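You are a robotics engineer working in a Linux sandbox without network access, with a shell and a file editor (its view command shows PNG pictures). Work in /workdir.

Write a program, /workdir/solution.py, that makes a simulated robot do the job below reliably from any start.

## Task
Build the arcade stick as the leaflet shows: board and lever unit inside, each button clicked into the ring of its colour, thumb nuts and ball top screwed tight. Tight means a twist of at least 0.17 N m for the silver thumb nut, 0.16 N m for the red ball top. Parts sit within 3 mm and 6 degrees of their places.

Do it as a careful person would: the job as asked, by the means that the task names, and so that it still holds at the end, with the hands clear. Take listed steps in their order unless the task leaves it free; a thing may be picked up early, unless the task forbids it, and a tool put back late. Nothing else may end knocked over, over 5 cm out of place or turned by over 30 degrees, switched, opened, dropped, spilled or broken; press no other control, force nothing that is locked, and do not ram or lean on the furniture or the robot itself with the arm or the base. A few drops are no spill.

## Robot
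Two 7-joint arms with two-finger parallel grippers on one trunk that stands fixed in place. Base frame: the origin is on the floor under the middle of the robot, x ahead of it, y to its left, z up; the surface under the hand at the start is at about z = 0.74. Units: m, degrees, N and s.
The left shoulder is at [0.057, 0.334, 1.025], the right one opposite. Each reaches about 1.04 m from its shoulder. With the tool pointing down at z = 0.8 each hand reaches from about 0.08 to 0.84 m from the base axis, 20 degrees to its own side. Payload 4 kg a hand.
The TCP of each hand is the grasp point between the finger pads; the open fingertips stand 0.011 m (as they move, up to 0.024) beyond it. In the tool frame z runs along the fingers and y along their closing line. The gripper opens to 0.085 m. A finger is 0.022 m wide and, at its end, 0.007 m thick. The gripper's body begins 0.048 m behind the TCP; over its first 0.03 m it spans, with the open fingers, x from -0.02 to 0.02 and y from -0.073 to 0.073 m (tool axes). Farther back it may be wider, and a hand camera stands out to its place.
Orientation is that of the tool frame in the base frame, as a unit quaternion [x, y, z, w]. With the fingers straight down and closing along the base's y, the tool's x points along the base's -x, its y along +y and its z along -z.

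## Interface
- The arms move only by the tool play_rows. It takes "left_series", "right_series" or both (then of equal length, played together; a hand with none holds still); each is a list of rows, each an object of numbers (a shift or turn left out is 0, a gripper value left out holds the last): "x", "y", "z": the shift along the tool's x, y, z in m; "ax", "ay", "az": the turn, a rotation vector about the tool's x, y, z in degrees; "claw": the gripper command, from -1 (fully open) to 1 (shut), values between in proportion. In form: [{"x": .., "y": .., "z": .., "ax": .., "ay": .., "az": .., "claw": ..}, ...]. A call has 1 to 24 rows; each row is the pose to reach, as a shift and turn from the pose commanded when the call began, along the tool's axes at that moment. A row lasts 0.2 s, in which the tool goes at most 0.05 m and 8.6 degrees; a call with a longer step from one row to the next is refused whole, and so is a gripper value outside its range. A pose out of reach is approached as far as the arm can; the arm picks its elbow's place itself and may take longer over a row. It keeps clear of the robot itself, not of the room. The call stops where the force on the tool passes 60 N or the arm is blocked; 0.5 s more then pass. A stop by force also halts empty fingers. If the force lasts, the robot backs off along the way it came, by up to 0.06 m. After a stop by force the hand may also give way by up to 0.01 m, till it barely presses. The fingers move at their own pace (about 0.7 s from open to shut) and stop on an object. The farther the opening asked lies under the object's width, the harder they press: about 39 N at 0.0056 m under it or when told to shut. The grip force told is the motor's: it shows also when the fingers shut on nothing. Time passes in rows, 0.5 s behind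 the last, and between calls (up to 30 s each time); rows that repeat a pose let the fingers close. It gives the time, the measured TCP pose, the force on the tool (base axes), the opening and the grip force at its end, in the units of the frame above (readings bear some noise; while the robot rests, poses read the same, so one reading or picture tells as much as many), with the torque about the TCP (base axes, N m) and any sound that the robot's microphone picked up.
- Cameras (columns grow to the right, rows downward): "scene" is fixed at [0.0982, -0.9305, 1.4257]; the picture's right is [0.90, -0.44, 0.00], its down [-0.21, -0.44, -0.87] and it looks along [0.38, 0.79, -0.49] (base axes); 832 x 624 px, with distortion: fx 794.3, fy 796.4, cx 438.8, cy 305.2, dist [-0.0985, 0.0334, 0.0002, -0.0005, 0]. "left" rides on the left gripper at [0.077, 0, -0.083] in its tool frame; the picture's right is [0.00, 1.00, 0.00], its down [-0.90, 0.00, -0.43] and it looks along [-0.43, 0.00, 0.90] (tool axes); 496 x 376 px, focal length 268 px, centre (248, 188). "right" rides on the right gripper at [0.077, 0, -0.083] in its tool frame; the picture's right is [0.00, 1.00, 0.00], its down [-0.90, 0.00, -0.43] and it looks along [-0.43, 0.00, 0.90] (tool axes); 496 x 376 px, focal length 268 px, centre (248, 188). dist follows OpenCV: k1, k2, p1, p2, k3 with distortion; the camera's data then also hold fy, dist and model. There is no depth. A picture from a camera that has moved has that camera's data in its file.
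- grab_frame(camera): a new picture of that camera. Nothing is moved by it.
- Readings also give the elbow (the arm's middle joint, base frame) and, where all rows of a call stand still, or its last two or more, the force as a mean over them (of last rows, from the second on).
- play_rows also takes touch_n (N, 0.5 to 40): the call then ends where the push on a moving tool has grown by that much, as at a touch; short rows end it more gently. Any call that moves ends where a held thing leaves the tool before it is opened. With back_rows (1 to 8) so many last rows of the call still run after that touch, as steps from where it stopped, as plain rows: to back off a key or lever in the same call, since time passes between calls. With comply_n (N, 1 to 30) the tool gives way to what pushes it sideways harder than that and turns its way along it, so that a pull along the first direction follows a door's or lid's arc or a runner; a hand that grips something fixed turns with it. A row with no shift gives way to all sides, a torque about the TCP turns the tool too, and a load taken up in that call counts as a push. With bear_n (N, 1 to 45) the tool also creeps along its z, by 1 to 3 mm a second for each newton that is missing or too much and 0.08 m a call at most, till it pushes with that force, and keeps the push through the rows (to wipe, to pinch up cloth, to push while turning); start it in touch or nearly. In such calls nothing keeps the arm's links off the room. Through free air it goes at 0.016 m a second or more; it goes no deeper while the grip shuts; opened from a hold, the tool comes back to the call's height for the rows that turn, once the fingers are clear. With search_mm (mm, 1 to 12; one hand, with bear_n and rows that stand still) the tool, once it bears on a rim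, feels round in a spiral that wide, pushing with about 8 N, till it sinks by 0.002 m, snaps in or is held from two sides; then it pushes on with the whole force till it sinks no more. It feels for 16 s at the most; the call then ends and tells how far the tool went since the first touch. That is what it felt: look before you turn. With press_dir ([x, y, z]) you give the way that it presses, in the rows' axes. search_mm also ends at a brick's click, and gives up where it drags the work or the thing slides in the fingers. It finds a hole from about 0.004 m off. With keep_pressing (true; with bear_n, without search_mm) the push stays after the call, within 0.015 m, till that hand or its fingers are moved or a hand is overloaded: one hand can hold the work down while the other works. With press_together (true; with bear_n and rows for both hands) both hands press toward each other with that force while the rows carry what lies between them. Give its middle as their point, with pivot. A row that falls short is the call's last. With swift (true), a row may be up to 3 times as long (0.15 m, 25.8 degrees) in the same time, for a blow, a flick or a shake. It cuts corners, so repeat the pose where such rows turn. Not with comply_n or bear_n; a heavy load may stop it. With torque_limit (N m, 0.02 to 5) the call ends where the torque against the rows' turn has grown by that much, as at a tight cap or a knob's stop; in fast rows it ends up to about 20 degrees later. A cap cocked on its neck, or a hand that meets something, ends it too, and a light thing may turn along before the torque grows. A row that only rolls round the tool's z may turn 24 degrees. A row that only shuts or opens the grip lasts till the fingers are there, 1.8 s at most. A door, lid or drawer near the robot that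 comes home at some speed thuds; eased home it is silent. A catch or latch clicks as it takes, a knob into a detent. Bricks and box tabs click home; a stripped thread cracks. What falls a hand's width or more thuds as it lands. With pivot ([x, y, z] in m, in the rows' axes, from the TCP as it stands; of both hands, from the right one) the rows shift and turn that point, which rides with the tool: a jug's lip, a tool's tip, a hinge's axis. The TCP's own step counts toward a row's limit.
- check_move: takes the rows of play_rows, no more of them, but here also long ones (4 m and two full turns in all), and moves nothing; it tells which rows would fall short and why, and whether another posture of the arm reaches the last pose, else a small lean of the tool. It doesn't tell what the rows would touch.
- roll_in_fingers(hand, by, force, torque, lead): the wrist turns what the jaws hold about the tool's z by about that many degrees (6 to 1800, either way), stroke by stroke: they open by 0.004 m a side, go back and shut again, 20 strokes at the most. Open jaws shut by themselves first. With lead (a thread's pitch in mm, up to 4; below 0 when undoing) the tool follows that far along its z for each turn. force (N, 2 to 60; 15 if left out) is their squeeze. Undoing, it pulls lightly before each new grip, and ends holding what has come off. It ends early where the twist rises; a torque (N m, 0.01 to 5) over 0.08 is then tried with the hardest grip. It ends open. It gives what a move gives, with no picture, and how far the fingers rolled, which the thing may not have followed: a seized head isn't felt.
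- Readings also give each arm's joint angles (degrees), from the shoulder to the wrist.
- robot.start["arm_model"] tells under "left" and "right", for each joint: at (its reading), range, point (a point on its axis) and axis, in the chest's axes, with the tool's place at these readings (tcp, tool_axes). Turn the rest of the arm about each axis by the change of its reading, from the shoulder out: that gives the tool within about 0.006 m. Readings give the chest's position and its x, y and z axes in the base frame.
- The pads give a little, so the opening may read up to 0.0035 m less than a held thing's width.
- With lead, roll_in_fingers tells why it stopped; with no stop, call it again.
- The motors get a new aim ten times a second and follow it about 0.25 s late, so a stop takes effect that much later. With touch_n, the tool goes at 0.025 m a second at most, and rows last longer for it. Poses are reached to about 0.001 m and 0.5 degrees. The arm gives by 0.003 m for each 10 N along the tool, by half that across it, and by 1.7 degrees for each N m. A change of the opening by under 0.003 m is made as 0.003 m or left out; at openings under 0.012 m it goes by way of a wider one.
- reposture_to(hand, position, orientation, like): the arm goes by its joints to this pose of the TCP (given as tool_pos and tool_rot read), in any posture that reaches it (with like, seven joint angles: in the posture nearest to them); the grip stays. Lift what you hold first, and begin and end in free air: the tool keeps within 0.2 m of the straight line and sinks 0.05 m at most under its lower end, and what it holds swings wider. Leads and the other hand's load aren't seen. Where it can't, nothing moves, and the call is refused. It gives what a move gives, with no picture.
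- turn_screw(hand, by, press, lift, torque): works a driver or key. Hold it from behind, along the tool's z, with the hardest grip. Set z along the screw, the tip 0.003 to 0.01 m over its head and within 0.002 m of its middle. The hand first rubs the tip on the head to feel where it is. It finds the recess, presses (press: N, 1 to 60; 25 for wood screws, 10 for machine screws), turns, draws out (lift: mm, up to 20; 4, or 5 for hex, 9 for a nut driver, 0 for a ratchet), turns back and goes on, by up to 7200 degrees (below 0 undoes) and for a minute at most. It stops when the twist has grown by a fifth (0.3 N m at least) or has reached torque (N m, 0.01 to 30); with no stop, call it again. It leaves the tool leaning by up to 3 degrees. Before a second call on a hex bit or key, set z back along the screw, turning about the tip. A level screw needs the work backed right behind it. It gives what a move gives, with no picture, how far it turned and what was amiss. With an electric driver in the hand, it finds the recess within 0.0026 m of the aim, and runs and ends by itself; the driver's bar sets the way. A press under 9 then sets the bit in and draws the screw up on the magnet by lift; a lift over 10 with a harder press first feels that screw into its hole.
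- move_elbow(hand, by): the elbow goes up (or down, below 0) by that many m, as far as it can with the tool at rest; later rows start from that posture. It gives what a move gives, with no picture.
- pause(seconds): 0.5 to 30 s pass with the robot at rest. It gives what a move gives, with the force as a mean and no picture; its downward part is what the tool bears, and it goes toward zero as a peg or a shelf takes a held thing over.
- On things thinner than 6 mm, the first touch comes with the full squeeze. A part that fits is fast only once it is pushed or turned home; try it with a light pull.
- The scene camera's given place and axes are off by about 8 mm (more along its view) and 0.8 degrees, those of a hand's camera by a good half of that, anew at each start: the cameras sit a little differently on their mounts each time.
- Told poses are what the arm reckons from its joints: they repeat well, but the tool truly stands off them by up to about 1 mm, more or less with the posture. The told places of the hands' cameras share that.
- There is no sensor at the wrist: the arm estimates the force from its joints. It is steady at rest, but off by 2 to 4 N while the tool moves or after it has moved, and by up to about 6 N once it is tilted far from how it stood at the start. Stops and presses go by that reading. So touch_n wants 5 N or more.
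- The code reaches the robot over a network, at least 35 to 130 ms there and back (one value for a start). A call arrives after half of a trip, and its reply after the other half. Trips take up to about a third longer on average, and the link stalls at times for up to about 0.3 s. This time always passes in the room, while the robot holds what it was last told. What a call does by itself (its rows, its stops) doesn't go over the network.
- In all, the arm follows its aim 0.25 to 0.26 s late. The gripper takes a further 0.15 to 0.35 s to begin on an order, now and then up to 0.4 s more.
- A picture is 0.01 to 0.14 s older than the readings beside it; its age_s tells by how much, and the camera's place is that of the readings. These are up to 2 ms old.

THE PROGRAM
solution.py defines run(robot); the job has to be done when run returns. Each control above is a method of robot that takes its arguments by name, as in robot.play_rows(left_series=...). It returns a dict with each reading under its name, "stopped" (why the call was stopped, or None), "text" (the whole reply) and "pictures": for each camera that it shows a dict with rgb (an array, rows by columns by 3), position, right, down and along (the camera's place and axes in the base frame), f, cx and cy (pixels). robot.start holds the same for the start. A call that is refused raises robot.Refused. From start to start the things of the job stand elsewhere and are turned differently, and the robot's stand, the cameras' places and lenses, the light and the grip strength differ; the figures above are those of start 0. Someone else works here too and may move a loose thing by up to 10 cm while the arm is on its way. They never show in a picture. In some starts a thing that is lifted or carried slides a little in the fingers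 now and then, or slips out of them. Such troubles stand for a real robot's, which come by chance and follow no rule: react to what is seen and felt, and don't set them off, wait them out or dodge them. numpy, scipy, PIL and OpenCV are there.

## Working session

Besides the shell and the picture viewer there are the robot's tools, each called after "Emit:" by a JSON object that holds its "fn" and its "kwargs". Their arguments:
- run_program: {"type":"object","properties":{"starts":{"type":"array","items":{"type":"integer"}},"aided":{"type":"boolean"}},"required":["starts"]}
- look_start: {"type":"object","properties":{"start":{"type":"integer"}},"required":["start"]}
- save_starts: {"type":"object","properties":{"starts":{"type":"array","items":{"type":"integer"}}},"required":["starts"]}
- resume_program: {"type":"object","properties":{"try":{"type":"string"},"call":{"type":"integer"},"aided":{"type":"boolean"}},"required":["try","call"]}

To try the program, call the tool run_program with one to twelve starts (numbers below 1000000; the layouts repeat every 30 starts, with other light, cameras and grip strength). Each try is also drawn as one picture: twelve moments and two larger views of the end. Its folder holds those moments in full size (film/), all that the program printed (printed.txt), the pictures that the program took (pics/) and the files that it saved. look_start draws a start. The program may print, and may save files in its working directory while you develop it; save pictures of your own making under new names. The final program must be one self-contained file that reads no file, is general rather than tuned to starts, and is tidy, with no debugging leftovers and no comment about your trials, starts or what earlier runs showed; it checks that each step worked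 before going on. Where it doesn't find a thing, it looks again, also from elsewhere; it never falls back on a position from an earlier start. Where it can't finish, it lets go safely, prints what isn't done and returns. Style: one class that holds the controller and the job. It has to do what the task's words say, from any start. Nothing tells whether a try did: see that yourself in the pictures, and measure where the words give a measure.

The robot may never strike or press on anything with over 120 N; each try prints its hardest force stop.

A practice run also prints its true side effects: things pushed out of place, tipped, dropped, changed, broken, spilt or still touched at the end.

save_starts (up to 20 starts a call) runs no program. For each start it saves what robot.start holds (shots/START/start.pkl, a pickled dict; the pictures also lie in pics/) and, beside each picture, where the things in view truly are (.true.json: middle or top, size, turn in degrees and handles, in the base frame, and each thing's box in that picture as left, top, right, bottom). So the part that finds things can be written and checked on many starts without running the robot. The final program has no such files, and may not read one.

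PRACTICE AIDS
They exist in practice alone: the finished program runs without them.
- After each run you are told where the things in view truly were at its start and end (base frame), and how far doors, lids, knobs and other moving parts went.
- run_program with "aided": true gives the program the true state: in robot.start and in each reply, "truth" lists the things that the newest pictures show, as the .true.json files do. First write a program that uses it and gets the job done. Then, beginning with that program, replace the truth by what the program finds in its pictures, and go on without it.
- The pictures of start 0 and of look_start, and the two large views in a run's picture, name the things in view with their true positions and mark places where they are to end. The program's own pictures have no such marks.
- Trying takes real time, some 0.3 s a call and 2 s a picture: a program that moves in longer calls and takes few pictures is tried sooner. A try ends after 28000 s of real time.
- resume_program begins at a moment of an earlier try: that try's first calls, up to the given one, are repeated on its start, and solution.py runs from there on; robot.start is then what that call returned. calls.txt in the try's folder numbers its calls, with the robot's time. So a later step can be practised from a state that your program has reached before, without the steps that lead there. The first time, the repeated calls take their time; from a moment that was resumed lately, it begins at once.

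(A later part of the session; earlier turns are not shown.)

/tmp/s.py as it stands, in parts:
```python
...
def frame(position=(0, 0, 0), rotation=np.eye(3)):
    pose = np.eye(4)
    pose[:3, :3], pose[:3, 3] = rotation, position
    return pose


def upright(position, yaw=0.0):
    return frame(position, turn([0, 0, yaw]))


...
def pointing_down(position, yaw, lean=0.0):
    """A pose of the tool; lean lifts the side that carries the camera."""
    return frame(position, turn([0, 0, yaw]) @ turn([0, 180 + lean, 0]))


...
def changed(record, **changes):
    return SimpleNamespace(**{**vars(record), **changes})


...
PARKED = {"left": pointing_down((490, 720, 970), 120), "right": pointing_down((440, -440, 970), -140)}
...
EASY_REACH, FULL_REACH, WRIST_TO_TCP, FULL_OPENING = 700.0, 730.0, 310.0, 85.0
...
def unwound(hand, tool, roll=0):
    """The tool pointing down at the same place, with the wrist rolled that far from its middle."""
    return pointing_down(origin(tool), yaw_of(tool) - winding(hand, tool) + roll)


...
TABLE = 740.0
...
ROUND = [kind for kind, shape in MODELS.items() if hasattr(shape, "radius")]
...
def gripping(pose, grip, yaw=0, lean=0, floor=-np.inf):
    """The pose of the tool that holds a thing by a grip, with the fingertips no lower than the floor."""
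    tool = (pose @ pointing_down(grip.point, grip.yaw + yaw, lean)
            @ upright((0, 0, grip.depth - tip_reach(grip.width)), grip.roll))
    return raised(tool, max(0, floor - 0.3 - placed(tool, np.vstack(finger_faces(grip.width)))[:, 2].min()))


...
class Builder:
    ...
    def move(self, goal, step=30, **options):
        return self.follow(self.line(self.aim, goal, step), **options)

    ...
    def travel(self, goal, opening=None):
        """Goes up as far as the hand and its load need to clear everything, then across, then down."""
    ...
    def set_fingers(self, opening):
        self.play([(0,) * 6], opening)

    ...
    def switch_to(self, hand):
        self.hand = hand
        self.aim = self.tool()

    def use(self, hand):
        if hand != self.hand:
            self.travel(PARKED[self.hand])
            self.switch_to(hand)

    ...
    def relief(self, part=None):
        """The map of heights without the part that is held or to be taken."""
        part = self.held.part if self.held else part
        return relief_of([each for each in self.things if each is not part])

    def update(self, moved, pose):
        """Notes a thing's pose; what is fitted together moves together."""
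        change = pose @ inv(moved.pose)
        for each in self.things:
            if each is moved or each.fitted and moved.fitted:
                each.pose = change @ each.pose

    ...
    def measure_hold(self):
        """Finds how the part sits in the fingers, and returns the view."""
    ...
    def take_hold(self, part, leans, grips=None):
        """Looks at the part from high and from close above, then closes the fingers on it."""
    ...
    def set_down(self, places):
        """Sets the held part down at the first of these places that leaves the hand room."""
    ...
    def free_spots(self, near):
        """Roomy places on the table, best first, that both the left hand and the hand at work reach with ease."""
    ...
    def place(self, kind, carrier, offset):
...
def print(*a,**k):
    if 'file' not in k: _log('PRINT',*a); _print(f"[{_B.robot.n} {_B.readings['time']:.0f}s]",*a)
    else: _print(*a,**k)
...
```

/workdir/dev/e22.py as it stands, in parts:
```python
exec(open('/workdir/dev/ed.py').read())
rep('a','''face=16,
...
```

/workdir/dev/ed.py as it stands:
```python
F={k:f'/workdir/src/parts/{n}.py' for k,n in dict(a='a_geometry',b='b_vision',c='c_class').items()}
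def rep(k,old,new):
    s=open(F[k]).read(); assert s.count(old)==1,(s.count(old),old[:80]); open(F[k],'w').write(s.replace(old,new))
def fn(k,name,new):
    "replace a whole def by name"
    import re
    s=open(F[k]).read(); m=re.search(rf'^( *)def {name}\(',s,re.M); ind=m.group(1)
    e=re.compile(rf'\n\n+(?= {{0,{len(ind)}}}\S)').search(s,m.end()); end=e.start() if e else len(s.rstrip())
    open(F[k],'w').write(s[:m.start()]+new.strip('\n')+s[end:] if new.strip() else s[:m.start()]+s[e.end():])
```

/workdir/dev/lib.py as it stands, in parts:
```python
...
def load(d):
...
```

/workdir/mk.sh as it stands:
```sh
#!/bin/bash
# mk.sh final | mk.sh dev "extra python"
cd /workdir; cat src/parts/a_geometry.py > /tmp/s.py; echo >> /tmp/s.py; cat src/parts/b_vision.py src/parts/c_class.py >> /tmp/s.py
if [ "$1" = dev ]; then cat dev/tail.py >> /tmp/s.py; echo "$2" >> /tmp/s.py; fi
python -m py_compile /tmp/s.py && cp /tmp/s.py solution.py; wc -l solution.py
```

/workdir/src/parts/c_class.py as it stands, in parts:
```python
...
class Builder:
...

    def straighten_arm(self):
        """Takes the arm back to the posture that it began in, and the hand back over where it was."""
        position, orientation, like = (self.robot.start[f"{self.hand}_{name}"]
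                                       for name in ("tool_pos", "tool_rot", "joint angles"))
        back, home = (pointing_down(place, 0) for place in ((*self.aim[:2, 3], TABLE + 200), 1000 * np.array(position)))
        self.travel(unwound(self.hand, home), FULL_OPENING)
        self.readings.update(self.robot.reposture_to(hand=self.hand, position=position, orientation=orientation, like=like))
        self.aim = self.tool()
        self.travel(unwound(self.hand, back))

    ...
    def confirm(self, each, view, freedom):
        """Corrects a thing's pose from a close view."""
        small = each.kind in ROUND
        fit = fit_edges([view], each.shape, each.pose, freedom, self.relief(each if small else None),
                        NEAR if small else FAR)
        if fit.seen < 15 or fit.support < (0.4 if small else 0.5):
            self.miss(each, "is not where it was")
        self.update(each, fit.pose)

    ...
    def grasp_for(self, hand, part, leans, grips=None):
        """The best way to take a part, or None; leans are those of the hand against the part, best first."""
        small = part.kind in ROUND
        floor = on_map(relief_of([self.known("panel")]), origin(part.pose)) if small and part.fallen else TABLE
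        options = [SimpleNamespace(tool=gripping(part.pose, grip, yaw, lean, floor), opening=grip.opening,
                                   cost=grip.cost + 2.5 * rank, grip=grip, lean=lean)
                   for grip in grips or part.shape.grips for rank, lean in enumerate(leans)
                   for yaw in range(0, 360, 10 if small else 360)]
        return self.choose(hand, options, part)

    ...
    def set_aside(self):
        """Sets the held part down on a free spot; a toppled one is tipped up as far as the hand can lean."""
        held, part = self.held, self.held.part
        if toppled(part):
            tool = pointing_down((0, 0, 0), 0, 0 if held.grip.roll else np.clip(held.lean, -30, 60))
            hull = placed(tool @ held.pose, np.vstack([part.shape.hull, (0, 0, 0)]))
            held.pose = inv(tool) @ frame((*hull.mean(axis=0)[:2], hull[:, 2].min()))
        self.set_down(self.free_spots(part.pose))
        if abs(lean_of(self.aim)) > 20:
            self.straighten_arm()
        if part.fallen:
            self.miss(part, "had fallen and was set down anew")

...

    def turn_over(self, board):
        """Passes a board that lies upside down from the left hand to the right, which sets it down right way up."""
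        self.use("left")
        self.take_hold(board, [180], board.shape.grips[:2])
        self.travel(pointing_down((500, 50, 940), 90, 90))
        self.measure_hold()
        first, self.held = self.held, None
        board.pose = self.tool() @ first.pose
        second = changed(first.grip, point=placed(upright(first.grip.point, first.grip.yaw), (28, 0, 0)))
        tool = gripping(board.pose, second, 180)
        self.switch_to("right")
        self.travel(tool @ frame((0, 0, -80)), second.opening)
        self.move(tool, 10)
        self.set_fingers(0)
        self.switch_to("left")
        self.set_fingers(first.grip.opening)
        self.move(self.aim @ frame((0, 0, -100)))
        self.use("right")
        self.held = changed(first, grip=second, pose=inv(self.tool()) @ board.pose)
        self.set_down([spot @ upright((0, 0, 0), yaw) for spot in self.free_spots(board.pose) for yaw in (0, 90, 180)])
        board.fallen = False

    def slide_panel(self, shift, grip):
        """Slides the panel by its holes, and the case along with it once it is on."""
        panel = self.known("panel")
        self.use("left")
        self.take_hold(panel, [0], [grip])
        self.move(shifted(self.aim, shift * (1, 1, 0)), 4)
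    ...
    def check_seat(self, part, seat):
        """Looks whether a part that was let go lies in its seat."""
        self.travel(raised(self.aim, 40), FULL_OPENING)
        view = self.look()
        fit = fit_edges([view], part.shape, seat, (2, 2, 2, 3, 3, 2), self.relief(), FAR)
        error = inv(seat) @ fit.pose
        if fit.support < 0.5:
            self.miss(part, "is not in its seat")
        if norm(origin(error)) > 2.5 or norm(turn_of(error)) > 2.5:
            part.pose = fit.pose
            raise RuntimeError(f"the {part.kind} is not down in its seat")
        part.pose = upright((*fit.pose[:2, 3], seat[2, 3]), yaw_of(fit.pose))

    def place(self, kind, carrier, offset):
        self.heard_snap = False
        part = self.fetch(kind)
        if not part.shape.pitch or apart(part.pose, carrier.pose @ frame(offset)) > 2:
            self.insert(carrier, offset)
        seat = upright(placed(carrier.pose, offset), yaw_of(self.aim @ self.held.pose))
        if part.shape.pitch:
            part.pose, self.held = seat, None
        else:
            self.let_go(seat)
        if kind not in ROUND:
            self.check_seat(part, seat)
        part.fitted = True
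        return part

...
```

Emit:
{"fn": "run_program", "kwargs": {"starts": [59,36,37,38,39,40], "aided": true}}

```text
start 59: the program ran to its end; ended at 518 s after 284 calls; force stops 0; side effects: none; picture: runs/030_start59/film.png
truly, at the start (base frame, m): arcade stick case middle [0.615, 0.14, 0.774], turned -91.0 degrees; encoder board middle [0.46, 0.367, 0.745], turned 11.0 degrees; lever unit middle [0.46, 0.602, 0.78], turned 17.0 degrees; top panel middle [0.661, 0.463, 0.764], turned -90.0 degrees; shaft cover middle [0.509, -0.058, 0.754], turned 49.0 degrees; dust washer middle [0.722, -0.051, 0.754], turned -109.0 degrees; silver thumb nut middle [0.455, -0.03, 0.746], turned 3.0 degrees; silver thumb nut middle [0.448, 0.239, 0.746], turned 42.0 degrees; silver thumb nut middle [0.462, -0.187, 0.746], turned 81.0 degrees; silver thumb nut middle [0.434, 0.294, 0.746], turned -120.0 degrees; red arcade button middle [0.814, -0.196, 0.755], turned -76.0 degrees; yellow arcade button middle [0.553, -0.278, 0.755], turned -99.0 degrees; green arcade button middle [0.627, -0.15, 0.755], turned 41.0 degrees; blue arcade button middle [0.72, -0.162, 0.755], turned -158.0 degrees; red arcade button middle [0.455, 0.114, 0.755], turned 32.0 degrees; yellow arcade button middle [0.456, -0.298, 0.755], turned 82.0 degrees
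truly, at the end (base frame, m): arcade stick case middle [0.615, 0.14, 0.774], turned -91.0 degrees; encoder board middle [0.629, 0.091, 0.76], turned -91.0 degrees; lever unit middle [0.524, 0.47, 0.779], turned -19.0 degrees; top panel middle [0.667, 0.463, 0.764], turned -91.0 degrees; shaft cover middle [0.509, -0.058, 0.754], turned 49.0 degrees; dust washer middle [0.722, -0.051, 0.754], turned -109.0 degrees; silver thumb nut middle [0.455, -0.03, 0.746], turned 3.0 degrees; silver thumb nut middle [0.431, 0.24, 0.746], turned 119.0 degrees; silver thumb nut middle [0.462, -0.187, 0.746], turned 81.0 degrees; silver thumb nut middle [0.434, 0.295, 0.746], turned -116.0 degrees; red arcade button middle [0.814, -0.196, 0.755], turned -76.0 degrees; yellow arcade button middle [0.553, -0.278, 0.755], turned -99.0 degrees; green arcade button middle [0.627, -0.15, 0.755], turned 41.0 degrees; red arcade button middle [0.455, 0.114, 0.755], turned 32.0 degrees; yellow arcade button middle [0.456, -0.298, 0.755], turned 82.0 degrees; green arcade button middle [0.616, -0.32, 0.755], turned -116.0 degrees

start 36: the program ran to its end; ended at 443 s after 251 calls; force stops 0; side effects: none; picture: runs/030_start36/film.png
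truly, at the start (base frame, m): arcade stick case middle [0.634, 0.272, 0.774], turned -91.0 degrees; encoder board middle [0.449, 0.596, 0.745], turned -36.0 degrees; lever unit middle [0.454, 0.726, 0.78], turned 154.0 degrees; top panel middle [0.637, 0.611, 0.764], turned -92.0 degrees; shaft cover middle [0.502, 0.066, 0.754], turned 134.0 degrees; dust washer middle [0.712, 0.071, 0.754], turned -68.0 degrees; silver thumb nut middle [0.423, 0.202, 0.746], turned -8.0 degrees; silver thumb nut middle [0.417, 0.297, 0.746], turned -46.0 degrees; silver thumb nut middle [0.447, 0.13, 0.746], turned -26.0 degrees; silver thumb nut middle [0.475, 0.4, 0.746], turned 177.0 degrees; red arcade button middle [0.474, 0.331, 0.755], turned -28.0 degrees; yellow arcade button middle [0.7, -0.009, 0.755], turned -59.0 degrees; green arcade button middle [0.571, -0.185, 0.755], turned -92.0 degrees; blue arcade button middle [0.522, -0.132, 0.755], turned 17.0 degrees; red arcade button middle [0.56, 0.042, 0.755], turned 82.0 degrees; yellow arcade button middle [0.822, -0.08, 0.755], turned -54.0 degrees
truly, at the end (base frame, m): arcade stick case middle [0.634, 0.272, 0.774], turned -91.0 degrees; encoder board middle [0.647, 0.224, 0.76], turned -91.0 degrees; lever unit middle [0.628, 0.351, 0.79], turned 89.0 degrees; top panel middle [0.633, 0.273, 0.794], turned -91.0 degrees; shaft cover middle [0.502, 0.066, 0.754], turned 134.0 degrees; dust washer middle [0.712, 0.071, 0.754], turned -68.0 degrees; silver thumb nut middle [0.423, 0.202, 0.746], turned -8.0 degrees; silver thumb nut middle [0.417, 0.297, 0.746], turned -46.0 degrees; silver thumb nut middle [0.447, 0.13, 0.746], turned -26.0 degrees; silver thumb nut middle [0.475, 0.4, 0.746], turned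 177.0 degrees; red arcade button middle [0.474, 0.331, 0.755], turned -28.0 degrees; yellow arcade button middle [0.7, -0.009, 0.755], turned -59.0 degrees; green arcade button middle [0.571, -0.185, 0.755], turned -92.0 degrees; blue arcade button middle [0.522, -0.132, 0.755], turned 17.0 degrees; red arcade button middle [0.56, 0.042, 0.755], turned 82.0 degrees; yellow arcade button middle [0.822, -0.08, 0.755], turned -54.0 degrees

start 37: the program ran to its end; ended at 498 s after 267 calls; force stops 0; side effects: none; picture: runs/030_start37/film.png
truly, at the start (base frame, m): arcade stick case middle [0.624, 0.165, 0.774], turned -89.0 degrees; encoder board middle [0.461, 0.429, 0.745], turned -53.0 degrees; lever unit middle [0.48, 0.546, 0.78], turned 80.0 degrees; top panel middle [0.653, 0.557, 0.764], turned -94.0 degrees; shaft cover middle [0.487, -0.247, 0.754], turned 71.0 degrees; dust washer middle [0.628, -0.027, 0.754], turned -68.0 degrees; silver thumb nut middle [0.46, 0.283, 0.746], turned -145.0 degrees; silver thumb nut middle [0.442, 0.043, 0.746], turned 19.0 degrees; silver thumb nut middle [0.768, 0.134, 0.746], turned 106.0 degrees; silver thumb nut middle [0.774, 0.004, 0.746], turned -103.0 degrees; red arcade button middle [0.718, -0.029, 0.755], turned -92.0 degrees; yellow arcade button middle [0.474, 0.1, 0.755], turned -136.0 degrees; green arcade button middle [0.601, -0.198, 0.755], turned -145.0 degrees; blue arcade button middle [0.498, -0.119, 0.755], turned -90.0 degrees; red arcade button middle [0.509, -0.022, 0.755], turned 30.0 degrees; yellow arcade button middle [0.758, 0.215, 0.755], turned 109.0 degrees
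truly, at the end (base frame, m): arcade stick case middle [0.624, 0.165, 0.774], turned -89.0 degrees; encoder board middle [0.639, 0.117, 0.76], turned -89.0 degrees; lever unit middle [0.459, 0.394, 0.767], turned 36.0 degrees; top panel middle [0.652, 0.558, 0.764], turned -93.0 degrees; shaft cover middle [0.487, -0.247, 0.754], turned 71.0 degrees; dust washer middle [0.628, -0.027, 0.754], turned -68.0 degrees; silver thumb nut middle [0.46, 0.283, 0.746], turned -145.0 degrees; silver thumb nut middle [0.442, 0.043, 0.746], turned 19.0 degrees; silver thumb nut middle [0.768, 0.134, 0.746], turned 106.0 degrees; silver thumb nut middle [0.774, 0.004, 0.746], turned -103.0 degrees; red arcade button middle [0.718, -0.029, 0.755], turned -92.0 degrees; yellow arcade button middle [0.474, 0.1, 0.755], turned -136.0 degrees; green arcade button middle [0.601, -0.198, 0.755], turned -145.0 degrees; blue arcade button middle [0.498, -0.119, 0.755], turned -90.0 degrees; red arcade button middle [0.509, -0.022, 0.755], turned 30.0 degrees; green arcade button middle [0.572, -0.327, 0.755], turned 133.0 degrees

start 38: the program ran to its end; ended at 446 s after 217 calls; force stops 0; side effects: none; picture: runs/030_start38/film.png
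truly, at the start (base frame, m): arcade stick case middle [0.649, 0.235, 0.774], turned -89.0 degrees; encoder board middle [0.461, 0.467, 0.745], turned 74.0 degrees; lever unit middle [0.472, 0.589, 0.78], turned 2.0 degrees; top panel middle [0.659, 0.563, 0.764], turned -94.0 degrees; shaft cover middle [0.719, -0.017, 0.754], turned -93.0 degrees; dust washer middle [0.576, 0.041, 0.754], turned -97.0 degrees; silver thumb nut middle [0.488, 0.257, 0.746], turned 121.0 degrees; silver thumb nut middle [0.489, 0.317, 0.746], turned 8.0 degrees; silver thumb nut middle [0.496, 0.054, 0.746], turned 178.0 degrees; silver thumb nut middle [0.521, -0.138, 0.746], turned -133.0 degrees; red arcade button middle [0.433, 0.296, 0.755], turned 158.0 degrees; yellow arcade button middle [0.746, -0.163, 0.755], turned 170.0 degrees; green arcade button middle [0.558, -0.078, 0.755], turned 168.0 degrees; blue arcade button middle [0.462, -0.087, 0.755], turned 106.0 degrees; red arcade button middle [0.446, 0.04, 0.755], turned -173.0 degrees; yellow arcade button middle [0.516, -0.285, 0.755], turned 61.0 degrees
truly, at the end (base frame, m): arcade stick case middle [0.649, 0.235, 0.774], turned -89.0 degrees; encoder board middle [0.684, 0.187, 0.762], turned -90.0 degrees; lever unit middle [0.472, 0.589, 0.78], turned 2.0 degrees; top panel middle [0.659, 0.563, 0.764], turned -94.0 degrees; shaft cover middle [0.719, -0.017, 0.754], turned -93.0 degrees; dust washer middle [0.576, 0.041, 0.754], turned -97.0 degrees; silver thumb nut middle [0.488, 0.257, 0.746], turned 121.0 degrees; silver thumb nut middle [0.479, 0.318, 0.746], turned -30.0 degrees; silver thumb nut middle [0.496, 0.054, 0.746], turned 178.0 degrees; silver thumb nut middle [0.521, -0.138, 0.746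], turned -133.0 degrees; red arcade button middle [0.433, 0.296, 0.755], turned 158.0 degrees; yellow arcade button middle [0.746, -0.163, 0.755], turned 170.0 degrees; green arcade button middle [0.558, -0.078, 0.755], turned 168.0 degrees; blue arcade button middle [0.462, -0.087, 0.755], turned 106.0 degrees; red arcade button middle [0.446, 0.04, 0.755], turned -173.0 degrees; yellow arcade button middle [0.516, -0.285, 0.755], turned 61.0 degrees

start 39: the program ran to its end; ended at 461 s after 239 calls; force stops 0; side effects: none; picture: runs/030_start39/film.png
truly, at the start (base frame, m): arcade stick case middle [0.556, 0.266, 0.774], turned -82.0 degrees; encoder board middle [0.387, 0.489, 0.745], turned -78.0 degrees; lever unit middle [0.383, 0.63, 0.78], turned -10.0 degrees; top panel middle [0.538, 0.61, 0.764], turned -84.0 degrees; shaft cover middle [0.554, -0.229, 0.754], turned 160.0 degrees; dust washer middle [0.735, 0.096, 0.754], turned -79.0 degrees; silver thumb nut middle [0.319, 0.509, 0.746], turned -3.0 degrees; silver thumb nut middle [0.396, 0.331, 0.746], turned -177.0 degrees; silver thumb nut middle [0.417, 0.083, 0.746], turned 129.0 degrees; silver thumb nut middle [0.393, 0.188, 0.746], turned -90.0 degrees; red arcade button middle [0.476, 0.028, 0.755], turned -19.0 degrees; yellow arcade button middle [0.533, -0.061, 0.755], turned 50.0 degrees; green arcade button middle [0.362, 0.047, 0.755], turned -123.0 degrees; blue arcade button middle [0.398, -0.076, 0.755], turned -112.0 degrees; red arcade button middle [0.54, -0.15, 0.755], turned 125.0 degrees; yellow arcade button middle [0.655, 0.035, 0.755], turned 13.0 degrees
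truly, at the end (base frame, m): arcade stick case middle [0.556, 0.266, 0.774], turned -82.0 degrees; encoder board middle [0.576, 0.22, 0.76], turned -82.0 degrees; lever unit middle [0.537, 0.356, 0.799], turned -72.0 degrees; top panel middle [0.538, 0.61, 0.764], turned -84.0 degrees; shaft cover middle [0.554, -0.229, 0.754], turned 160.0 degrees; dust washer middle [0.735, 0.096, 0.754], turned -79.0 degrees; silver thumb nut middle [0.319, 0.509, 0.746], turned -3.0 degrees; silver thumb nut middle [0.396, 0.331, 0.746], turned -177.0 degrees; silver thumb nut middle [0.417, 0.083, 0.746], turned 129.0 degrees; silver thumb nut middle [0.393, 0.188, 0.746], turned -90.0 degrees; red arcade button middle [0.476, 0.028, 0.755], turned -19.0 degrees; yellow arcade button middle [0.533, -0.061, 0.755], turned 50.0 degrees; green arcade button middle [0.362, 0.047, 0.755], turned -123.0 degrees; blue arcade button middle [0.398, -0.076, 0.755], turned -112.0 degrees; red arcade button middle [0.54, -0.15, 0.755], turned 125.0 degrees; yellow arcade button middle [0.655, 0.035, 0.755], turned 13.0 degrees

start 40: the program ran to its end; ended at 831 s after 394 calls; force stops 0; side effects: none; picture: runs/030_start40/film.png
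truly, at the start (base frame, m): arcade stick case middle [0.675, 0.201, 0.774], turned -98.0 degrees; encoder board middle [0.583, 0.501, 0.745], turned 157.0 degrees; lever unit middle [0.584, 0.681, 0.78], turned -173.0 degrees; top panel middle [0.751, 0.511, 0.764], turned -103.0 degrees; shaft cover middle [0.606, 0.014, 0.754], turned 96.0 degrees; dust washer middle [0.725, -0.024, 0.754], turned -70.0 degrees; silver thumb nut middle [0.552, 0.274, 0.746], turned -117.0 degrees; silver thumb nut middle [0.538, 0.408, 0.746], turned 99.0 degrees; silver thumb nut middle [0.503, 0.341, 0.746], turned 3.0 degrees; silver thumb nut middle [0.81, 0.159, 0.746], turned 141.0 degrees; red arcade button middle [0.65, -0.003, 0.755], turned 165.0 degrees; yellow arcade button middle [0.488, 0.005, 0.755], turned 67.0 degrees; green arcade button middle [0.685, -0.18, 0.755], turned -52.0 degrees; blue arcade button middle [0.782, -0.113, 0.755], turned 107.0 degrees; red arcade button middle [0.481, -0.124, 0.755], turned -60.0 degrees; yellow arcade button middle [0.577, -0.055, 0.755], turned 142.0 degrees
truly, at the end (base frame, m): arcade stick case middle [0.675, 0.201, 0.774], turned -98.0 degrees; encoder board middle [0.682, 0.151, 0.76], turned -98.0 degrees; lever unit middle [0.679, 0.279, 0.79], turned 82.0 degrees; top panel middle [0.682, 0.23, 0.823], turned -100.0 degrees; shaft cover middle [0.606, 0.014, 0.754], turned 96.0 degrees; dust washer middle [0.725, -0.024, 0.754], turned -70.0 degrees; silver thumb nut middle [0.552, 0.274, 0.746], turned -117.0 degrees; silver thumb nut middle [0.537, 0.408, 0.746], turned 99.0 degrees; silver thumb nut middle [0.503, 0.341, 0.746], turned 3.0 degrees; red arcade button middle [0.65, -0.003, 0.755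], turned 165.0 degrees; yellow arcade button middle [0.488, 0.005, 0.755], turned 67.0 degrees; green arcade button middle [0.685, -0.18, 0.755], turned -52.0 degrees; blue arcade button middle [0.782, -0.113, 0.755], turned 107.0 degrees; red arcade button middle [0.481, -0.124, 0.755], turned -60.0 degrees; yellow arcade button middle [0.577, -0.055, 0.755], turned 142.0 degrees; green arcade button middle [0.838, -0.174, 0.755], turned 19.0 degrees
```

```bash
cd /workdir && W=110 ./rs 030 | uniq -f1 -c | sed 's/^ *1 //'
```

```text
== 030_start36/l
35 board SLIP.
50 F board [608. 286. 756.] tilt 7 True [([.607, .285, .761], 7)]
62 board SLIP.
76 F board [620. 261. 759.] tilt 11 True [([.634, .272, .774], 0), ([.619, .26, .764], 11)]
88 board SLIP.
103 F board [615. 265. 757.] tilt 19 True [([.634, .272, .774], 0), ([.614, .266, .762], 19)]
115 board SLIP.
130 F board [648. 224. 755.] tilt 0 True [([.647, .224, .76], 0)]
152 => ok board 240
164 lever SLIP.
178 F lever [569. 483. 767.] tilt 0 True []
200 => ok lever 72
211 panel SLIP.
225 F panel [638. 391. 801.] tilt 5 True [([.638, .392, .803], 5)]
248 => ok panel 85
248 PRINT The arcade stick is built.
== 030_start37/l
36 board SLIP.
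51 F board [575. 222. 757.] tilt 16 True [([.574, .222, .762], 16)]
63 board SLIP.
78 F board [597. 196. 757.] tilt 8 True [([.597, .195, .762], 8)]
90 board SLIP.
105 F board [613. 133. 757.] tilt 17 True [([.612, .132, .762], 17)]
117 board SLIP.
132 F board [670. 114. 753.] tilt 7 True [([.67, .114, .758], 7)]
154 => ok board 240
166 lever SLIP.
      2 174 F lever none [([.639, .117, .76], 0)]
      3 215 F lever none []
264 => FAIL lever enough
264 PRINT Stopped: enough. Not done: lever, panel.
== 030_start38/l
35 board SLIP.
49 F board [511. 327. 746.] tilt 16 True [([.513, .327, .752], 16), ([.484, .319, .748], 16)]
61 board SLIP.
76 F board [646. 187. 758.] tilt 18 True [([.644, .186, .762], 18)]
88 board SLIP.
103 F board [682. 187. 757.] tilt 14 True [([.684, .187, .762], 14)]
106 board is not where it was.
121 F board [682. 187. 757.] tilt 14 True [([.684, .187, .762], 14)]
124 board is not where it was.
139 F board [682. 187. 757.] tilt 14 True [([.684, .187, .762], 14)]
142 board is not where it was.
157 F board [682. 187. 757.] tilt 14 True [([.684, .187, .762], 14)]
160 board is not where it was.
175 F board [682. 187. 757.] tilt 14 True [([.684, .187, .762], 14)]
178 board is not where it was.
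193 F board [682. 187. 757.] tilt 14 True [([.684, .187, .762], 14)]
196 board is not where it was.
211 F board [682. 187. 757.] tilt 14 True [([.684, .187, .762], 14)]
214 board is not where it was.
214 => FAIL board the trouble does not pass
214 PRINT Stopped: the trouble does not pass. Not done: board, lever, panel.
== 030_start39/l
34 board SLIP.
49 F board [389. 488. 740.] tilt 0 False [([.388, .487, .745], 0)]
61 board SLIP.
76 F board [579. 215. 762.] tilt 0 True [([.578, .215, .768], 0)]
88 board SLIP.
103 F board [577. 220. 756.] tilt 0 True [([.577, .22, .76], 0)]
115 board SLIP.
130 F board [577. 221. 755.] tilt 0 True [([.577, .221, .76], 0)]
152 => ok board 245
164 lever SLIP.
178 F lever [537. 356. 759.] tilt 0 True []
      9 178 re is no room to take the lever.
235 => FAIL lever the trouble does not pass
235 PRINT Stopped: the trouble does not pass. Not done: lever, panel.
== 030_start40/l
35 board SLIP.
50 F board [596. 433. 740.] tilt 0 False [([.596, .433, .745], 0)]
63 board SLIP.
78 F board [575. 413. 740.] tilt 0 False [([.576, .413, .745], 0)]
90 board SLIP.
104 F board [582. 382. 740.] tilt 0 False [([.582, .382, .745], 0)]
116 board SLIP.
130 F board [576. 401. 740.] tilt 0 False [([.576, .401, .745], 0)]
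152 => ok board 234
164 lever SLIP.
178 F lever [609. 574. 740.] tilt 0 False []
200 => ok lever 71
211 panel SLIP.
225 F panel [682. 231. 820.] tilt 12 True [([.682, .23, .823], 12)]
231 panel is not where it was.
245 F panel [682. 231. 820.] tilt 12 True [([.682, .23, .823], 12)]
251 panel is not where it was.
265 F panel [682. 231. 821.] tilt 12 True [([.682, .23, .823], 12)]
271 panel is not where it was.
285 F panel [682. 231. 821.] tilt 12 True [([.682, .23, .823], 12)]
291 panel is not where it was.
305 F panel [682. 231. 820.] tilt 12 True [([.682, .23, .823], 12)]
311 panel is not where it was.
325 F panel [682. 231. 821.] tilt 12 True [([.682, .23, .823], 12)]
331 panel is not where it was.
345 F panel [682. 231. 821.] tilt 12 True [([.682, .23, .823], 12)]
351 panel is not where it was.
365 F panel [682. 231. 821.] tilt 12 True [([.682, .23, .823], 12)]
371 panel is not where it was.
385 F panel [682. 231. 821.] tilt 12 True [([.682, .23, .823], 12)]
391 panel is not where it was.
391 => FAIL panel the trouble does not pass
391 PRINT Stopped: the trouble does not pass. Not done: panel.
== 030_start59/l
35 board SLIP.
49 F board [472. 251. 740.] tilt 0 False [([.472, .251, .745], 0)]
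61 board SLIP.
76 F board [628. 92. 755.] tilt 0 True [([.628, .092, .76], 0)]
88 board SLIP.
103 F board [628. 91. 755.] tilt 0 True [([.629, .092, .76], 0)]
115 board SLIP.
130 F board [628. 91. 756.] tilt 0 True [([.628, .092, .76], 0)]
152 => ok board 237
157 lever is not where it was.
172 F lever [502. 662. 740.] tilt 0 False []
184 lever SLIP.
      5 191 F lever none []
281 => FAIL lever enough
281 PRINT Stopped: enough. Not done: lever, panel.
```

```bash
cd /workdir && cat > dev/e23.py <<'E'
exec(open('/workdir/dev/ed.py').read())
rep('c','''self.relief(each if small else None),
''','''self.relief(each if small or each.fallen else None),
''')
rep('c','''opening=grip.opening,
                                   cost=grip.cost + 2.5 * rank, grip=grip, lean=lean)
                   for grip in grips or part.shape.grips for rank, lean in enumerate(leans)
''','''opening=grip.opening,
                                   cost=grip.cost + 2.5 * rank, grip=grip, lean=lean)
                   for grip in grips + narrow * part.fallen for rank, lean in enumerate(leans)
''')
rep('c','''        small = part.kind in ROUND
        floor''','''        small, grips = part.kind in ROUND, grips or part.shape.grips
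        narrow = [changed(grip, opening=(grip.opening + grip.width) / 2, cost=grip.cost + 6) for grip in grips]
        floor''')
rep('c','''            part.pose = fit.pose
            raise''','''            part.pose, part.fallen = fit.pose, True
            raise''')
rep('c','''        part.fitted = True
''','''        part.fitted, part.fallen = True, False
''')
E
python dev/e23.py; ./mk.sh dev "$(cat dev/drop2.py)
STEPS=[0,1]; Dev.uncover=lambda s,p:None"; W=120 ./lg 026_38 58 68 | head -12
```

```text
1432 solution.py
58 100s FIT <lambda>/gather/take/measure_hold d [0.07 0.17 -0.29] r [0.1 -0.2 0.02] at [0.4 -0.05 23.91] yaw 179.88 n 17
59 102s l <lambda>/gather/insert/travel/rise/move 3 [460.5 467.9 845.2] y-107 l0 e [-0. 0.2 1.1] F [-1.7 -0.3 0.3] Tz 0.
60 104s DROP board row 4 of 22
61 106s l <lambda>/gather/insert/travel/fing 1 [541.5 355.9 844.4] y-172 l0 e [0. -0.1 0.1] F [-1.6 -0.8 1.6] Tz -0.02 w
61 106s ERR the board slipped out of the fingers
62 108s l <lambda>/gather/look_from/travel/rise/move 4 [541.8 355.7 940.2] y-172 l0 e [0.3 -0.3 0.2] F [-0.7 -2.4 1.3] T
63 111s l <lambda>/gather/look_from/travel 14 [501.3 411.5 940.] y90 l0 e [0.3 -0.3 0.] F [-1.8 -0.6 0.5] Tz -0.08 w85.3
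65 115s l <lambda>/gather/look_from/travel 15 [501.5 411.8 940.1] y-170 l0 e [0.5 -0. 0.1] F [-2.5 -0.8 0.4] Tz -0.09 w8
67 118s l <lambda>/gather/look_from/travel 15 [500.9 411.4 940.4] y-70 l0 e [-0.1 -0.4 0.4] F [-2.8 -1. -0.7] Tz 0.05 w8
68 118s LANDED board [0.508, 0.407, 0.745] tilt 180 yaw 39.0 [0.74, 0.751] from [460.52 467.7 740.]
```

Emit:
{"fn": "resume_program", "kwargs": {"try": "026_start38", "call": 66, "aided": true}}

```text
start 38: the program ran to its end; ended at 351 s after 111 calls; force stops 0; side effects: none; picture: runs/031_start38/film.png
truly, at the start (base frame, m): arcade stick case middle [0.649, 0.235, 0.774], turned -89.0 degrees; encoder board middle [0.461, 0.467, 0.745], turned 74.0 degrees; lever unit middle [0.472, 0.589, 0.78], turned 2.0 degrees; top panel middle [0.659, 0.563, 0.764], turned -94.0 degrees; shaft cover middle [0.719, -0.017, 0.754], turned -93.0 degrees; dust washer middle [0.576, 0.041, 0.754], turned -97.0 degrees; silver thumb nut middle [0.488, 0.257, 0.746], turned 121.0 degrees; silver thumb nut middle [0.489, 0.317, 0.746], turned 8.0 degrees; silver thumb nut middle [0.496, 0.054, 0.746], turned 178.0 degrees; silver thumb nut middle [0.521, -0.138, 0.746], turned -133.0 degrees; red arcade button middle [0.433, 0.296, 0.755], turned 158.0 degrees; yellow arcade button middle [0.746, -0.163, 0.755], turned 170.0 degrees; green arcade button middle [0.558, -0.078, 0.755], turned 168.0 degrees; blue arcade button middle [0.462, -0.087, 0.755], turned 106.0 degrees; red arcade button middle [0.446, 0.04, 0.755], turned -173.0 degrees; yellow arcade button middle [0.516, -0.285, 0.755], turned 61.0 degrees
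truly, at the end (base frame, m): arcade stick case middle [0.649, 0.235, 0.774], turned -89.0 degrees; encoder board middle [0.508, 0.407, 0.745], turned 39.0 degrees; lever unit middle [0.493, 0.621, 0.78], turned 31.0 degrees; top panel middle [0.659, 0.563, 0.764], turned -94.0 degrees; shaft cover middle [0.719, -0.017, 0.754], turned -93.0 degrees; dust washer middle [0.576, 0.041, 0.754], turned -97.0 degrees; silver thumb nut middle [0.488, 0.257, 0.746], turned 121.0 degrees; silver thumb nut middle [0.489, 0.317, 0.746], turned 8.0 degrees; silver thumb nut middle [0.496, 0.054, 0.746], turned 178.0 degrees; silver thumb nut middle [0.521, -0.138, 0.746], turned -133.0 degrees; red arcade button middle [0.433, 0.296, 0.755], turned 158.0 degrees; yellow arcade button middle [0.746, -0.163, 0.755], turned 170.0 degrees; green arcade button middle [0.558, -0.078, 0.755], turned 168.0 degrees; blue arcade button middle [0.462, -0.087, 0.755], turned 106.0 degrees; red arcade button middle [0.446, 0.04, 0.755], turned -173.0 degrees; yellow arcade button middle [0.516, -0.285, 0.755], turned 61.0 degrees
```

```bash
cd /workdir && ls -d runs/03*; W=110 ./rs 031 | uniq -f1 -c | sed 's/^ *1 //' | head -20; grep "turn_over" runs/031*/log.txt | head -30 | sed 's/place.fetch.turn_over.//; s/  */ /g' | cut -c1-150
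```

```text
runs/030_start36
runs/030_start37
runs/030_start38
runs/030_start39
runs/030_start40
runs/030_start59
runs/031_start38
== 031_start38/l
43 F board [508. 408. 751.] tilt 180 True [([.508, .407, .745], 180)]
     10 43 re is no room to take the board.
107 => FAIL board the trouble does not pass
107 PRINT Stopped: the trouble does not pass. Not done: board, lever.
```

```bash
cd /workdir && cat > dev/e24.py <<'E'
exec(open('/workdir/dev/ed.py').read())
fn('c','turn_over','''
    def turn_over(self, board):
        """Passes a board that lies upside down from the left hand to the right, which sets it down right way up."""
        grips = [grip(45, 6, 4, x, yaw=yaw) for x in (-14, 14, -28, 28) for yaw in (0, 180)]
        self.use("left")
        self.take_hold(board, [180], grips)
        self.travel(pointing_down((480, 50, 960), 90))
        self.travel(pointing_down((480, 0, 960), 90, 90))
        self.measure_hold()
        first, self.held = self.held, None
        board.pose = self.tool() @ first.pose
        second = grip(45, 6, 4, -14 * np.sign(first.grip.point[0]), yaw=first.grip.yaw + 180)
        tool = gripping(board.pose, second)
        self.switch_to("right")
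        self.travel(tool @ frame((0, 0, -80)), second.opening)
        self.move(tool, 10)
        self.set_fingers(0)
        self.switch_to("left")
        self.set_fingers(second.opening)
        self.move(self.aim @ frame((0, 0, -150)))
        self.straighten_arm(PARKED["left"])
        self.use("right")
        self.held = changed(first, grip=second, pose=inv(self.tool()) @ board.pose)
        self.set_down([spot @ upright((0, 0, 0), yaw) for spot in self.free_spots(board.pose) for yaw in (0, 90, 180)])
        board.fallen = False
        self.straighten_arm(PARKED["right"])
''')
fn('c','straighten_arm','''
    def straighten_arm(self, place):
        """Takes the arm back to the posture that it began in, then the hand over a place."""
        position, orientation, like = (self.robot.start[f"{self.hand}_{name}"]
                                       for name in ("tool_pos", "tool_rot", "joint angles"))
        self.travel(unwound(self.hand, frame(1000 * np.array(position))), FULL_OPENING)
        self.readings.update(self.robot.reposture_to(hand=self.hand, position=position, orientation=orientation,
                                                     like=like))
        self.aim = self.tool()
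        self.travel(unwound(self.hand, frame((*place[:2, 3], TABLE + 230))))
''')
rep('c','self.straighten_arm()','self.straighten_arm(part.pose)')
E
python dev/e24.py; cat >> dev/drop2.py <<'E'
class _Proxy(_Proxy):
    def __init__(s,r,n=0):
        super().__init__(r,n)
        if r.start['time']>1: s.start=dict(r.start); s.home=_pickle.load(open('/workdir/shots/0/start.pkl','rb'))
class Dev(Dev):
    def build(s):
        s.robot.start.update(vars(s.robot).get('home',{})); super().build()
E
ls shots | head -3; ./mk.sh dev "$(cat dev/drop2.py)
STEPS=[0,1]; Dev.uncover=lambda s,p:None"
```

```text
0
1
10
1443 solution.py
```

Emit:
{"fn": "resume_program", "kwargs": {"try": "026_start38", "call": 66, "aided": true}}

```text
start 38: the program ran to its end; ended at 365 s after 126 calls; force stops 0; side effects: none; picture: runs/032_start38/film.png
truly, at the start (base frame, m): arcade stick case middle [0.649, 0.235, 0.774], turned -89.0 degrees; encoder board middle [0.461, 0.467, 0.745], turned 74.0 degrees; lever unit middle [0.472, 0.589, 0.78], turned 2.0 degrees; top panel middle [0.659, 0.563, 0.764], turned -94.0 degrees; shaft cover middle [0.719, -0.017, 0.754], turned -93.0 degrees; dust washer middle [0.576, 0.041, 0.754], turned -97.0 degrees; silver thumb nut middle [0.488, 0.257, 0.746], turned 121.0 degrees; silver thumb nut middle [0.489, 0.317, 0.746], turned 8.0 degrees; silver thumb nut middle [0.496, 0.054, 0.746], turned 178.0 degrees; silver thumb nut middle [0.521, -0.138, 0.746], turned -133.0 degrees; red arcade button middle [0.433, 0.296, 0.755], turned 158.0 degrees; yellow arcade button middle [0.746, -0.163, 0.755], turned 170.0 degrees; green arcade button middle [0.558, -0.078, 0.755], turned 168.0 degrees; blue arcade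 button middle [0.462, -0.087, 0.755], turned 106.0 degrees; red arcade button middle [0.446, 0.04, 0.755], turned -173.0 degrees; yellow arcade button middle [0.516, -0.285, 0.755], turned 61.0 degrees
truly, at the end (base frame, m): arcade stick case middle [0.649, 0.235, 0.774], turned -89.0 degrees; encoder board middle [0.663, 0.187, 0.76], turned -89.0 degrees; lever unit middle [0.641, 0.313, 0.79], turned -89.0 degrees; top panel middle [0.659, 0.563, 0.764], turned -94.0 degrees; shaft cover middle [0.719, -0.017, 0.754], turned -93.0 degrees; dust washer middle [0.576, 0.041, 0.754], turned -97.0 degrees; silver thumb nut middle [0.488, 0.257, 0.746], turned 121.0 degrees; silver thumb nut middle [0.489, 0.317, 0.746], turned 8.0 degrees; silver thumb nut middle [0.496, 0.054, 0.746], turned 178.0 degrees; silver thumb nut middle [0.521, -0.138, 0.746], turned -133.0 degrees; red arcade button middle [0.433, 0.296, 0.755], turned 158.0 degrees; yellow arcade button middle [0.746, -0.163, 0.755], turned 170.0 degrees; green arcade button middle [0.558, -0.078, 0.755], turned 168.0 degrees; blue arcade button middle [0.462, -0.087, 0.755], turned 106.0 degrees; red arcade button middle [0.446, 0.04, 0.755], turned -173.0 degrees; yellow arcade button middle [0.516, -0.285, 0.755], turned 61.0 degrees
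```

```bash
cd /workdir && W=110 ./rs 032 | uniq -f1 -c | sed 's/^ *1 //' | head -12; grep "turn_over" runs/032*/log.txt | head -40 | tail -n +6 | sed 's/place.fetch.turn_over.//; s/  */ /g; s/Tz [^ ]*//' | cut -c1-130
```

```text
== 032_start38/l
43 F board [507. 408. 750.] tilt 179 True [([.508, .407, .745], 180)]
123 PRINT The arcade stick is built.
49 212s l take_hold/move 6 [485.6 389.8 762.3] y-141 l1 e [-0.2 -0.1 0.4] F [-2. -1.7 0.8]  w59.2 g0 J-19
50 214s l take_hold/set_fingers 1 [485.1 389.6 762.5] y-141 l1 e [-0.7 -0.3 0.6] F [-2.4 -2.7 -0.2]  w44.7 g43 J-19
51 214s FIT take_hold/measure_hold d [-0.37 -0.33 -0.48] r [-0.23 -0.12 0.12] at [28.3 -0.03 11.71] yaw 0.17 n 105 sup 0.91
52 215s l take_hold/draw_out/move 3 [475.7 389.8 764. ] y-141 l1 e [-0.1 -0.1 0.1] F [-2.8 -0.7 -0.2]  w44.7 g43 J-19
53 217s l travel/rise/move 7 [475.5 389.2 960.7] y-141 l1 e [-0.3 -0.7 0.7] F [-1.5 -0.5 1.7]  w44.7 g43 J-25
54 221s l travel 18 [480.1 49.1 959.2] y90 l0 e [ 0.1 -0.9 -0.8] F [-1.5 -1.4 1.5]  w44.7 g43 J48
55 225s l travel 13 [479.9 0.7 960.2] y90 l90 e [-0.1 0.7 0.2] F [ 0.4 -2. 0.8]  w44.7 g43 J132
56 225s FIT measure_hold d [-0.58 -0.25 0.17] r [-0.1 -0.15 -0.16] at [27.72 -0.28 11.88] yaw 0.01 n 104 sup 0.87
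57 226s r travel/rise/move 2 [ 440.1 -439.5 1001.1] y-140 l0 e [ 0.1 0.2 -0.1] F [-0.8 -0.2 -1.3]  w85.3 g0 J52
58 229s r travel 15 [ 479.9 -114.7 1001.1] y-91 l90 e [ 0.8 0.2 -0.1] F [-1.2 -2.4 -1.2]  w59.2 g0 J150
59 231s r move 8 [ 480.5 -34.9 1001.5] y-91 l90 e [ 0.6 0. -0.2] F [ 0.2 -2.5 -0.4]  w59.2 g0 J156
60 233s r set_fingers 1 [ 480.1 -35.3 1001.5] y-91 l90 e [ 0.2 -0.4 -0.2] F [-1.4 -2.9 -1.6]  w45.2 g43 J155
61 234s l set_fingers 1 [480.1 0.2 959.5] y90 l90 e [-0.1 0. 0. ] F [ 0.5 -1.9 2.3]  w58.9 g0 J132
62 236s l move 5 [480.1 150. 960.2] y90 l90 e [ 0.1 -0.2 0.6] F [ 2. -1.3 1.2]  w58.9 g0 J126
63 238s l straighten_arm/travel/rise/move 4 [ 480.1 149.9 1077.6] y90 l90 e [ 0.1 -0.3 0.8] F [ 0.2 -1.6 0.6]  w58.9 g0 J116
64 242s l straighten_arm/travel 16 [ 411.9 204.3 1077.1] y160 l0 e [ 0.7 -0.7 0.3] F [-0.8 -2. 3.5]  w84.7 g0 J16
66 253s l straighten_arm/travel 21 [ 468.6 591.8 1076.4] y167 l0 e [-1.8 0.6 -0.8] F [-3.1 -2.4 0.5]  w84.7 g0 J35
67 256s l straighten_arm/travel 12 [488.2 720.7 969. ] y-138 l0 e [-1.8 0.7 -1. ] F [-2.1 -0.7 0.2]  w84.7 g0 J-7
68 260s l use/travel 15 [488.9 720.1 969.8] y120 l0 e [-1.1 0.1 -0.2] F [-2.6 -1.1 2.5]  w84.7 g0 J86
69 265s r set_down/travel 21 [469.3 139.9 860.7] y180 l0 e [0.5 0.3 0.4] F [ 0.7 -1.5 -0.7]  w45.2 g43 J116
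70 266s r set_down/travel 3 [470.5 139.4 804.2] y180 l0 e [ 1.7 -0.2 0.4] F [-0.1 0.4 -0.6]  w45.2 g43 J115
71 268s r set_down/move 8 [469.7 139.6 765. ] y180 l0 e [0.9 0. 0.5] F [ 0.4 -0.6 -0.1]  w45.2 g43 J114
72 270s r set_down/let_go/set_fingers 1 [469.2 140.4 765.1] y180 l0 e [0.4 0.8 0.6] F [ 0.7 -0.4 -0.8]  w53.6 g0 J113
73 271s r set_down/let_go/rise/move 2 [469.5 139.8 804.8] y180 l0 e [0.7 0.2 0.3] F [ 0.8 -1.6 -1.5]  w53.6 g0 J115
74 273s r straighten_arm/travel/rise/move 9 [ 468.3 140.3 1063.6] y180 l0 e [-0.5 0.7 0.3] F [ 0.2 -0.2 -1.6]  w53.6 g0 J123
75 276s r straighten_arm/travel 10 [ 435.4 -145.6 1063.4] y-154 l0 e [-0.3 -0.2 0.1] F [ 1.3 -0.3 -1.6]  w85.3 g0 J152
77 291s r straighten_arm/travel 21 [ 440.5 -403.2 1064. ] y-172 l0 e [1. 0. 0.2] F [-0.2 0.1 -0.9]  w85.3 g0 J19
78 293s r straighten_arm/travel 8 [ 440.9 -439.6 970.5] y164 l0 e [0.9 0.4 0.5] F [ 0.6 -0.3 -0.3]  w85.3 g0 J0
```

```bash
cd /workdir && python - <<'E'
import pickle,glob
for r in ('028_start41','028_start50','028_start55','029_start55','029_start58'):
    for f in sorted(glob.glob(f'/workdir/runs/{r}/v/*.pkl'))[-1:]:
        t=pickle.load(open(f,'rb'))['truth']; print(r,len(t),[x['name'] for x in t][-3:])
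import cv2
im=cv2.imread('runs/029_start55/film.png'); print(im.shape); h=im.shape[0]; cv2.imwrite('v/a.png',im[int(h*.58):])
E
ls runs/029_start55/film; grep -l "ball" runs/029_start55/pics/*.json | tail -2
```

```text
028_start41 16 ['red arcade button', 'yellow arcade button', 'green arcade button']
028_start50 16 ['blue arcade button', 'red arcade button', 'yellow arcade button']
028_start55 16 ['blue arcade button', 'red arcade button', 'yellow arcade button']
029_start55 16 ['blue arcade button', 'red arcade button', 'yellow arcade button']
029_start58 16 ['blue arcade button', 'red arcade button', 'yellow arcade button']
(1000, 1280, 3)
00_0s.png
01_53s.png
02_101s.png
03_146s.png
04_247s.png
05_352s.png
06_551s.png
07_759s.png
08_935s.png
09_1097s.png
10_1358s.png
11_1527s.png
```

View /workdir/v/a.png

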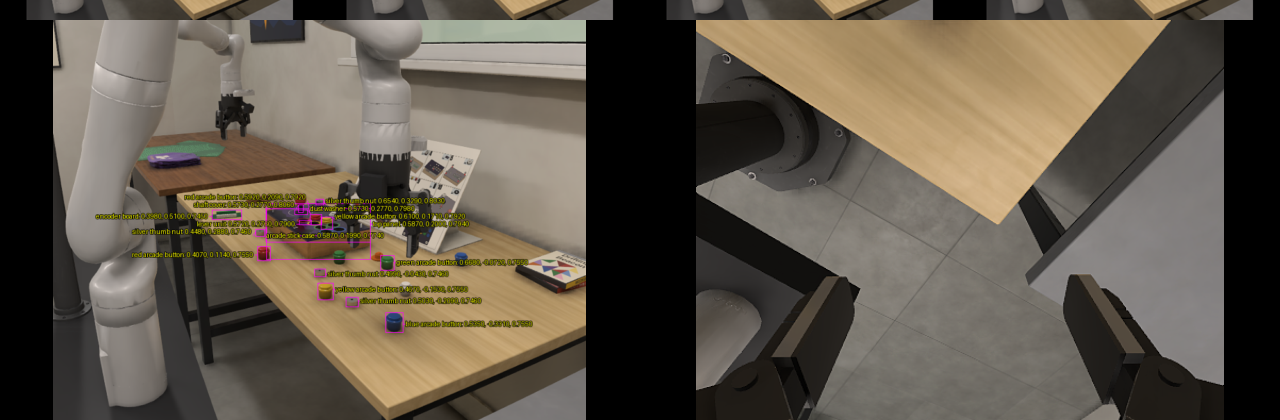

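```bash
cd /workdir && ./mk.sh dev "STEPS=[1,2,17,18,19]
_st=Dev.screw_tight
def st(s,part):
    _st(s,part)
    for yaw in (-90,-130):
        s.look_from([pointing_down(origin(part.pose)+(0,20,90),yaw)])
        _log('TRUTH',[{k:v for k,v in t.items() if k!='box'} for t in s.readings['truth'] if 'ball' in t['name']])
Dev.screw_tight=st"; python - <<'E'
import json,glob
for f in sorted(glob.glob('/workdir/shots/*/pics/*.true.json'))[:200]:
    d=json.load(open(f)); L=d if isinstance(d,list) else d.get('things',[])
    b=[t for t in L if 'ball' in t['name']]
    if b: print(f,b); break
E
```

```text
1404 solution.py
```

Emit:
{"fn": "run_program", "kwargs": {"starts": [51], "aided": true}}

```text
start 51: the program ran to its end; ended at 301 s after 174 calls; force stops 0; side effects: none; picture: runs/033_start51/film.png
truly, at the start (base frame, m): arcade stick case middle [0.526, 0.257, 0.774], turned -83.0 degrees; encoder board middle [0.375, 0.471, 0.745], turned 177.0 degrees; lever unit middle [0.344, 0.626, 0.78], turned -25.0 degrees; top panel middle [0.531, 0.562, 0.764], turned -79.0 degrees; shaft cover middle [0.607, -0.21, 0.754], turned -128.0 degrees; dust washer middle [0.543, -0.011, 0.754], turned -114.0 degrees; silver thumb nut middle [0.364, 0.286, 0.746], turned 103.0 degrees; silver thumb nut middle [0.348, 0.163, 0.746], turned 90.0 degrees; silver thumb nut middle [0.613, 0.076, 0.746], turned -23.0 degrees; silver thumb nut middle [0.355, 0.218, 0.746], turned -173.0 degrees; red arcade button middle [0.369, 0.037, 0.755], turned -83.0 degrees; yellow arcade button middle [0.466, -0.106, 0.755], turned 1.0 degrees; green arcade button middle [0.498, 0.068, 0.755], turned -8.0 degrees; blue arcade button middle [0.426,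 0.027, 0.755], turned -175.0 degrees; red arcade button middle [0.444, -0.286, 0.755], turned -41.0 degrees; yellow arcade button middle [0.504, -0.202, 0.755], turned 93.0 degrees
truly, at the end (base frame, m): arcade stick case middle [0.526, 0.257, 0.774], turned -83.0 degrees; encoder board middle [0.375, 0.471, 0.745], turned 177.0 degrees; lever unit middle [0.509, 0.334, 0.79], turned -84.0 degrees; top panel middle [0.526, 0.257, 0.794], turned -83.0 degrees; shaft cover middle [0.509, 0.333, 0.806], turned -119.0 degrees; dust washer middle [0.509, 0.334, 0.798], turned -78.0 degrees; silver thumb nut middle [0.364, 0.286, 0.746], turned 103.0 degrees; silver thumb nut middle [0.348, 0.163, 0.746], turned 90.0 degrees; silver thumb nut middle [0.355, 0.218, 0.746], turned -173.0 degrees; red arcade button middle [0.369, 0.037, 0.755], turned -83.0 degrees; blue arcade button middle [0.426, 0.027, 0.755], turned -175.0 degrees; red arcade button middle [0.444, -0.286, 0.755], turned -41.0 degrees; yellow arcade button middle [0.504, -0.202, 0.755], turned 93.0 degrees; green arcade button middle [0.587, -0.106, 0.755], turned 45.0 degrees; blue arcade button middle [0.85, 0.039, 0.755], turned -87.0 degrees; small white button middle [0.69, -0.007, 0.755], turned -38.0 degrees
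[171 295s] The arcade stick is built.
```

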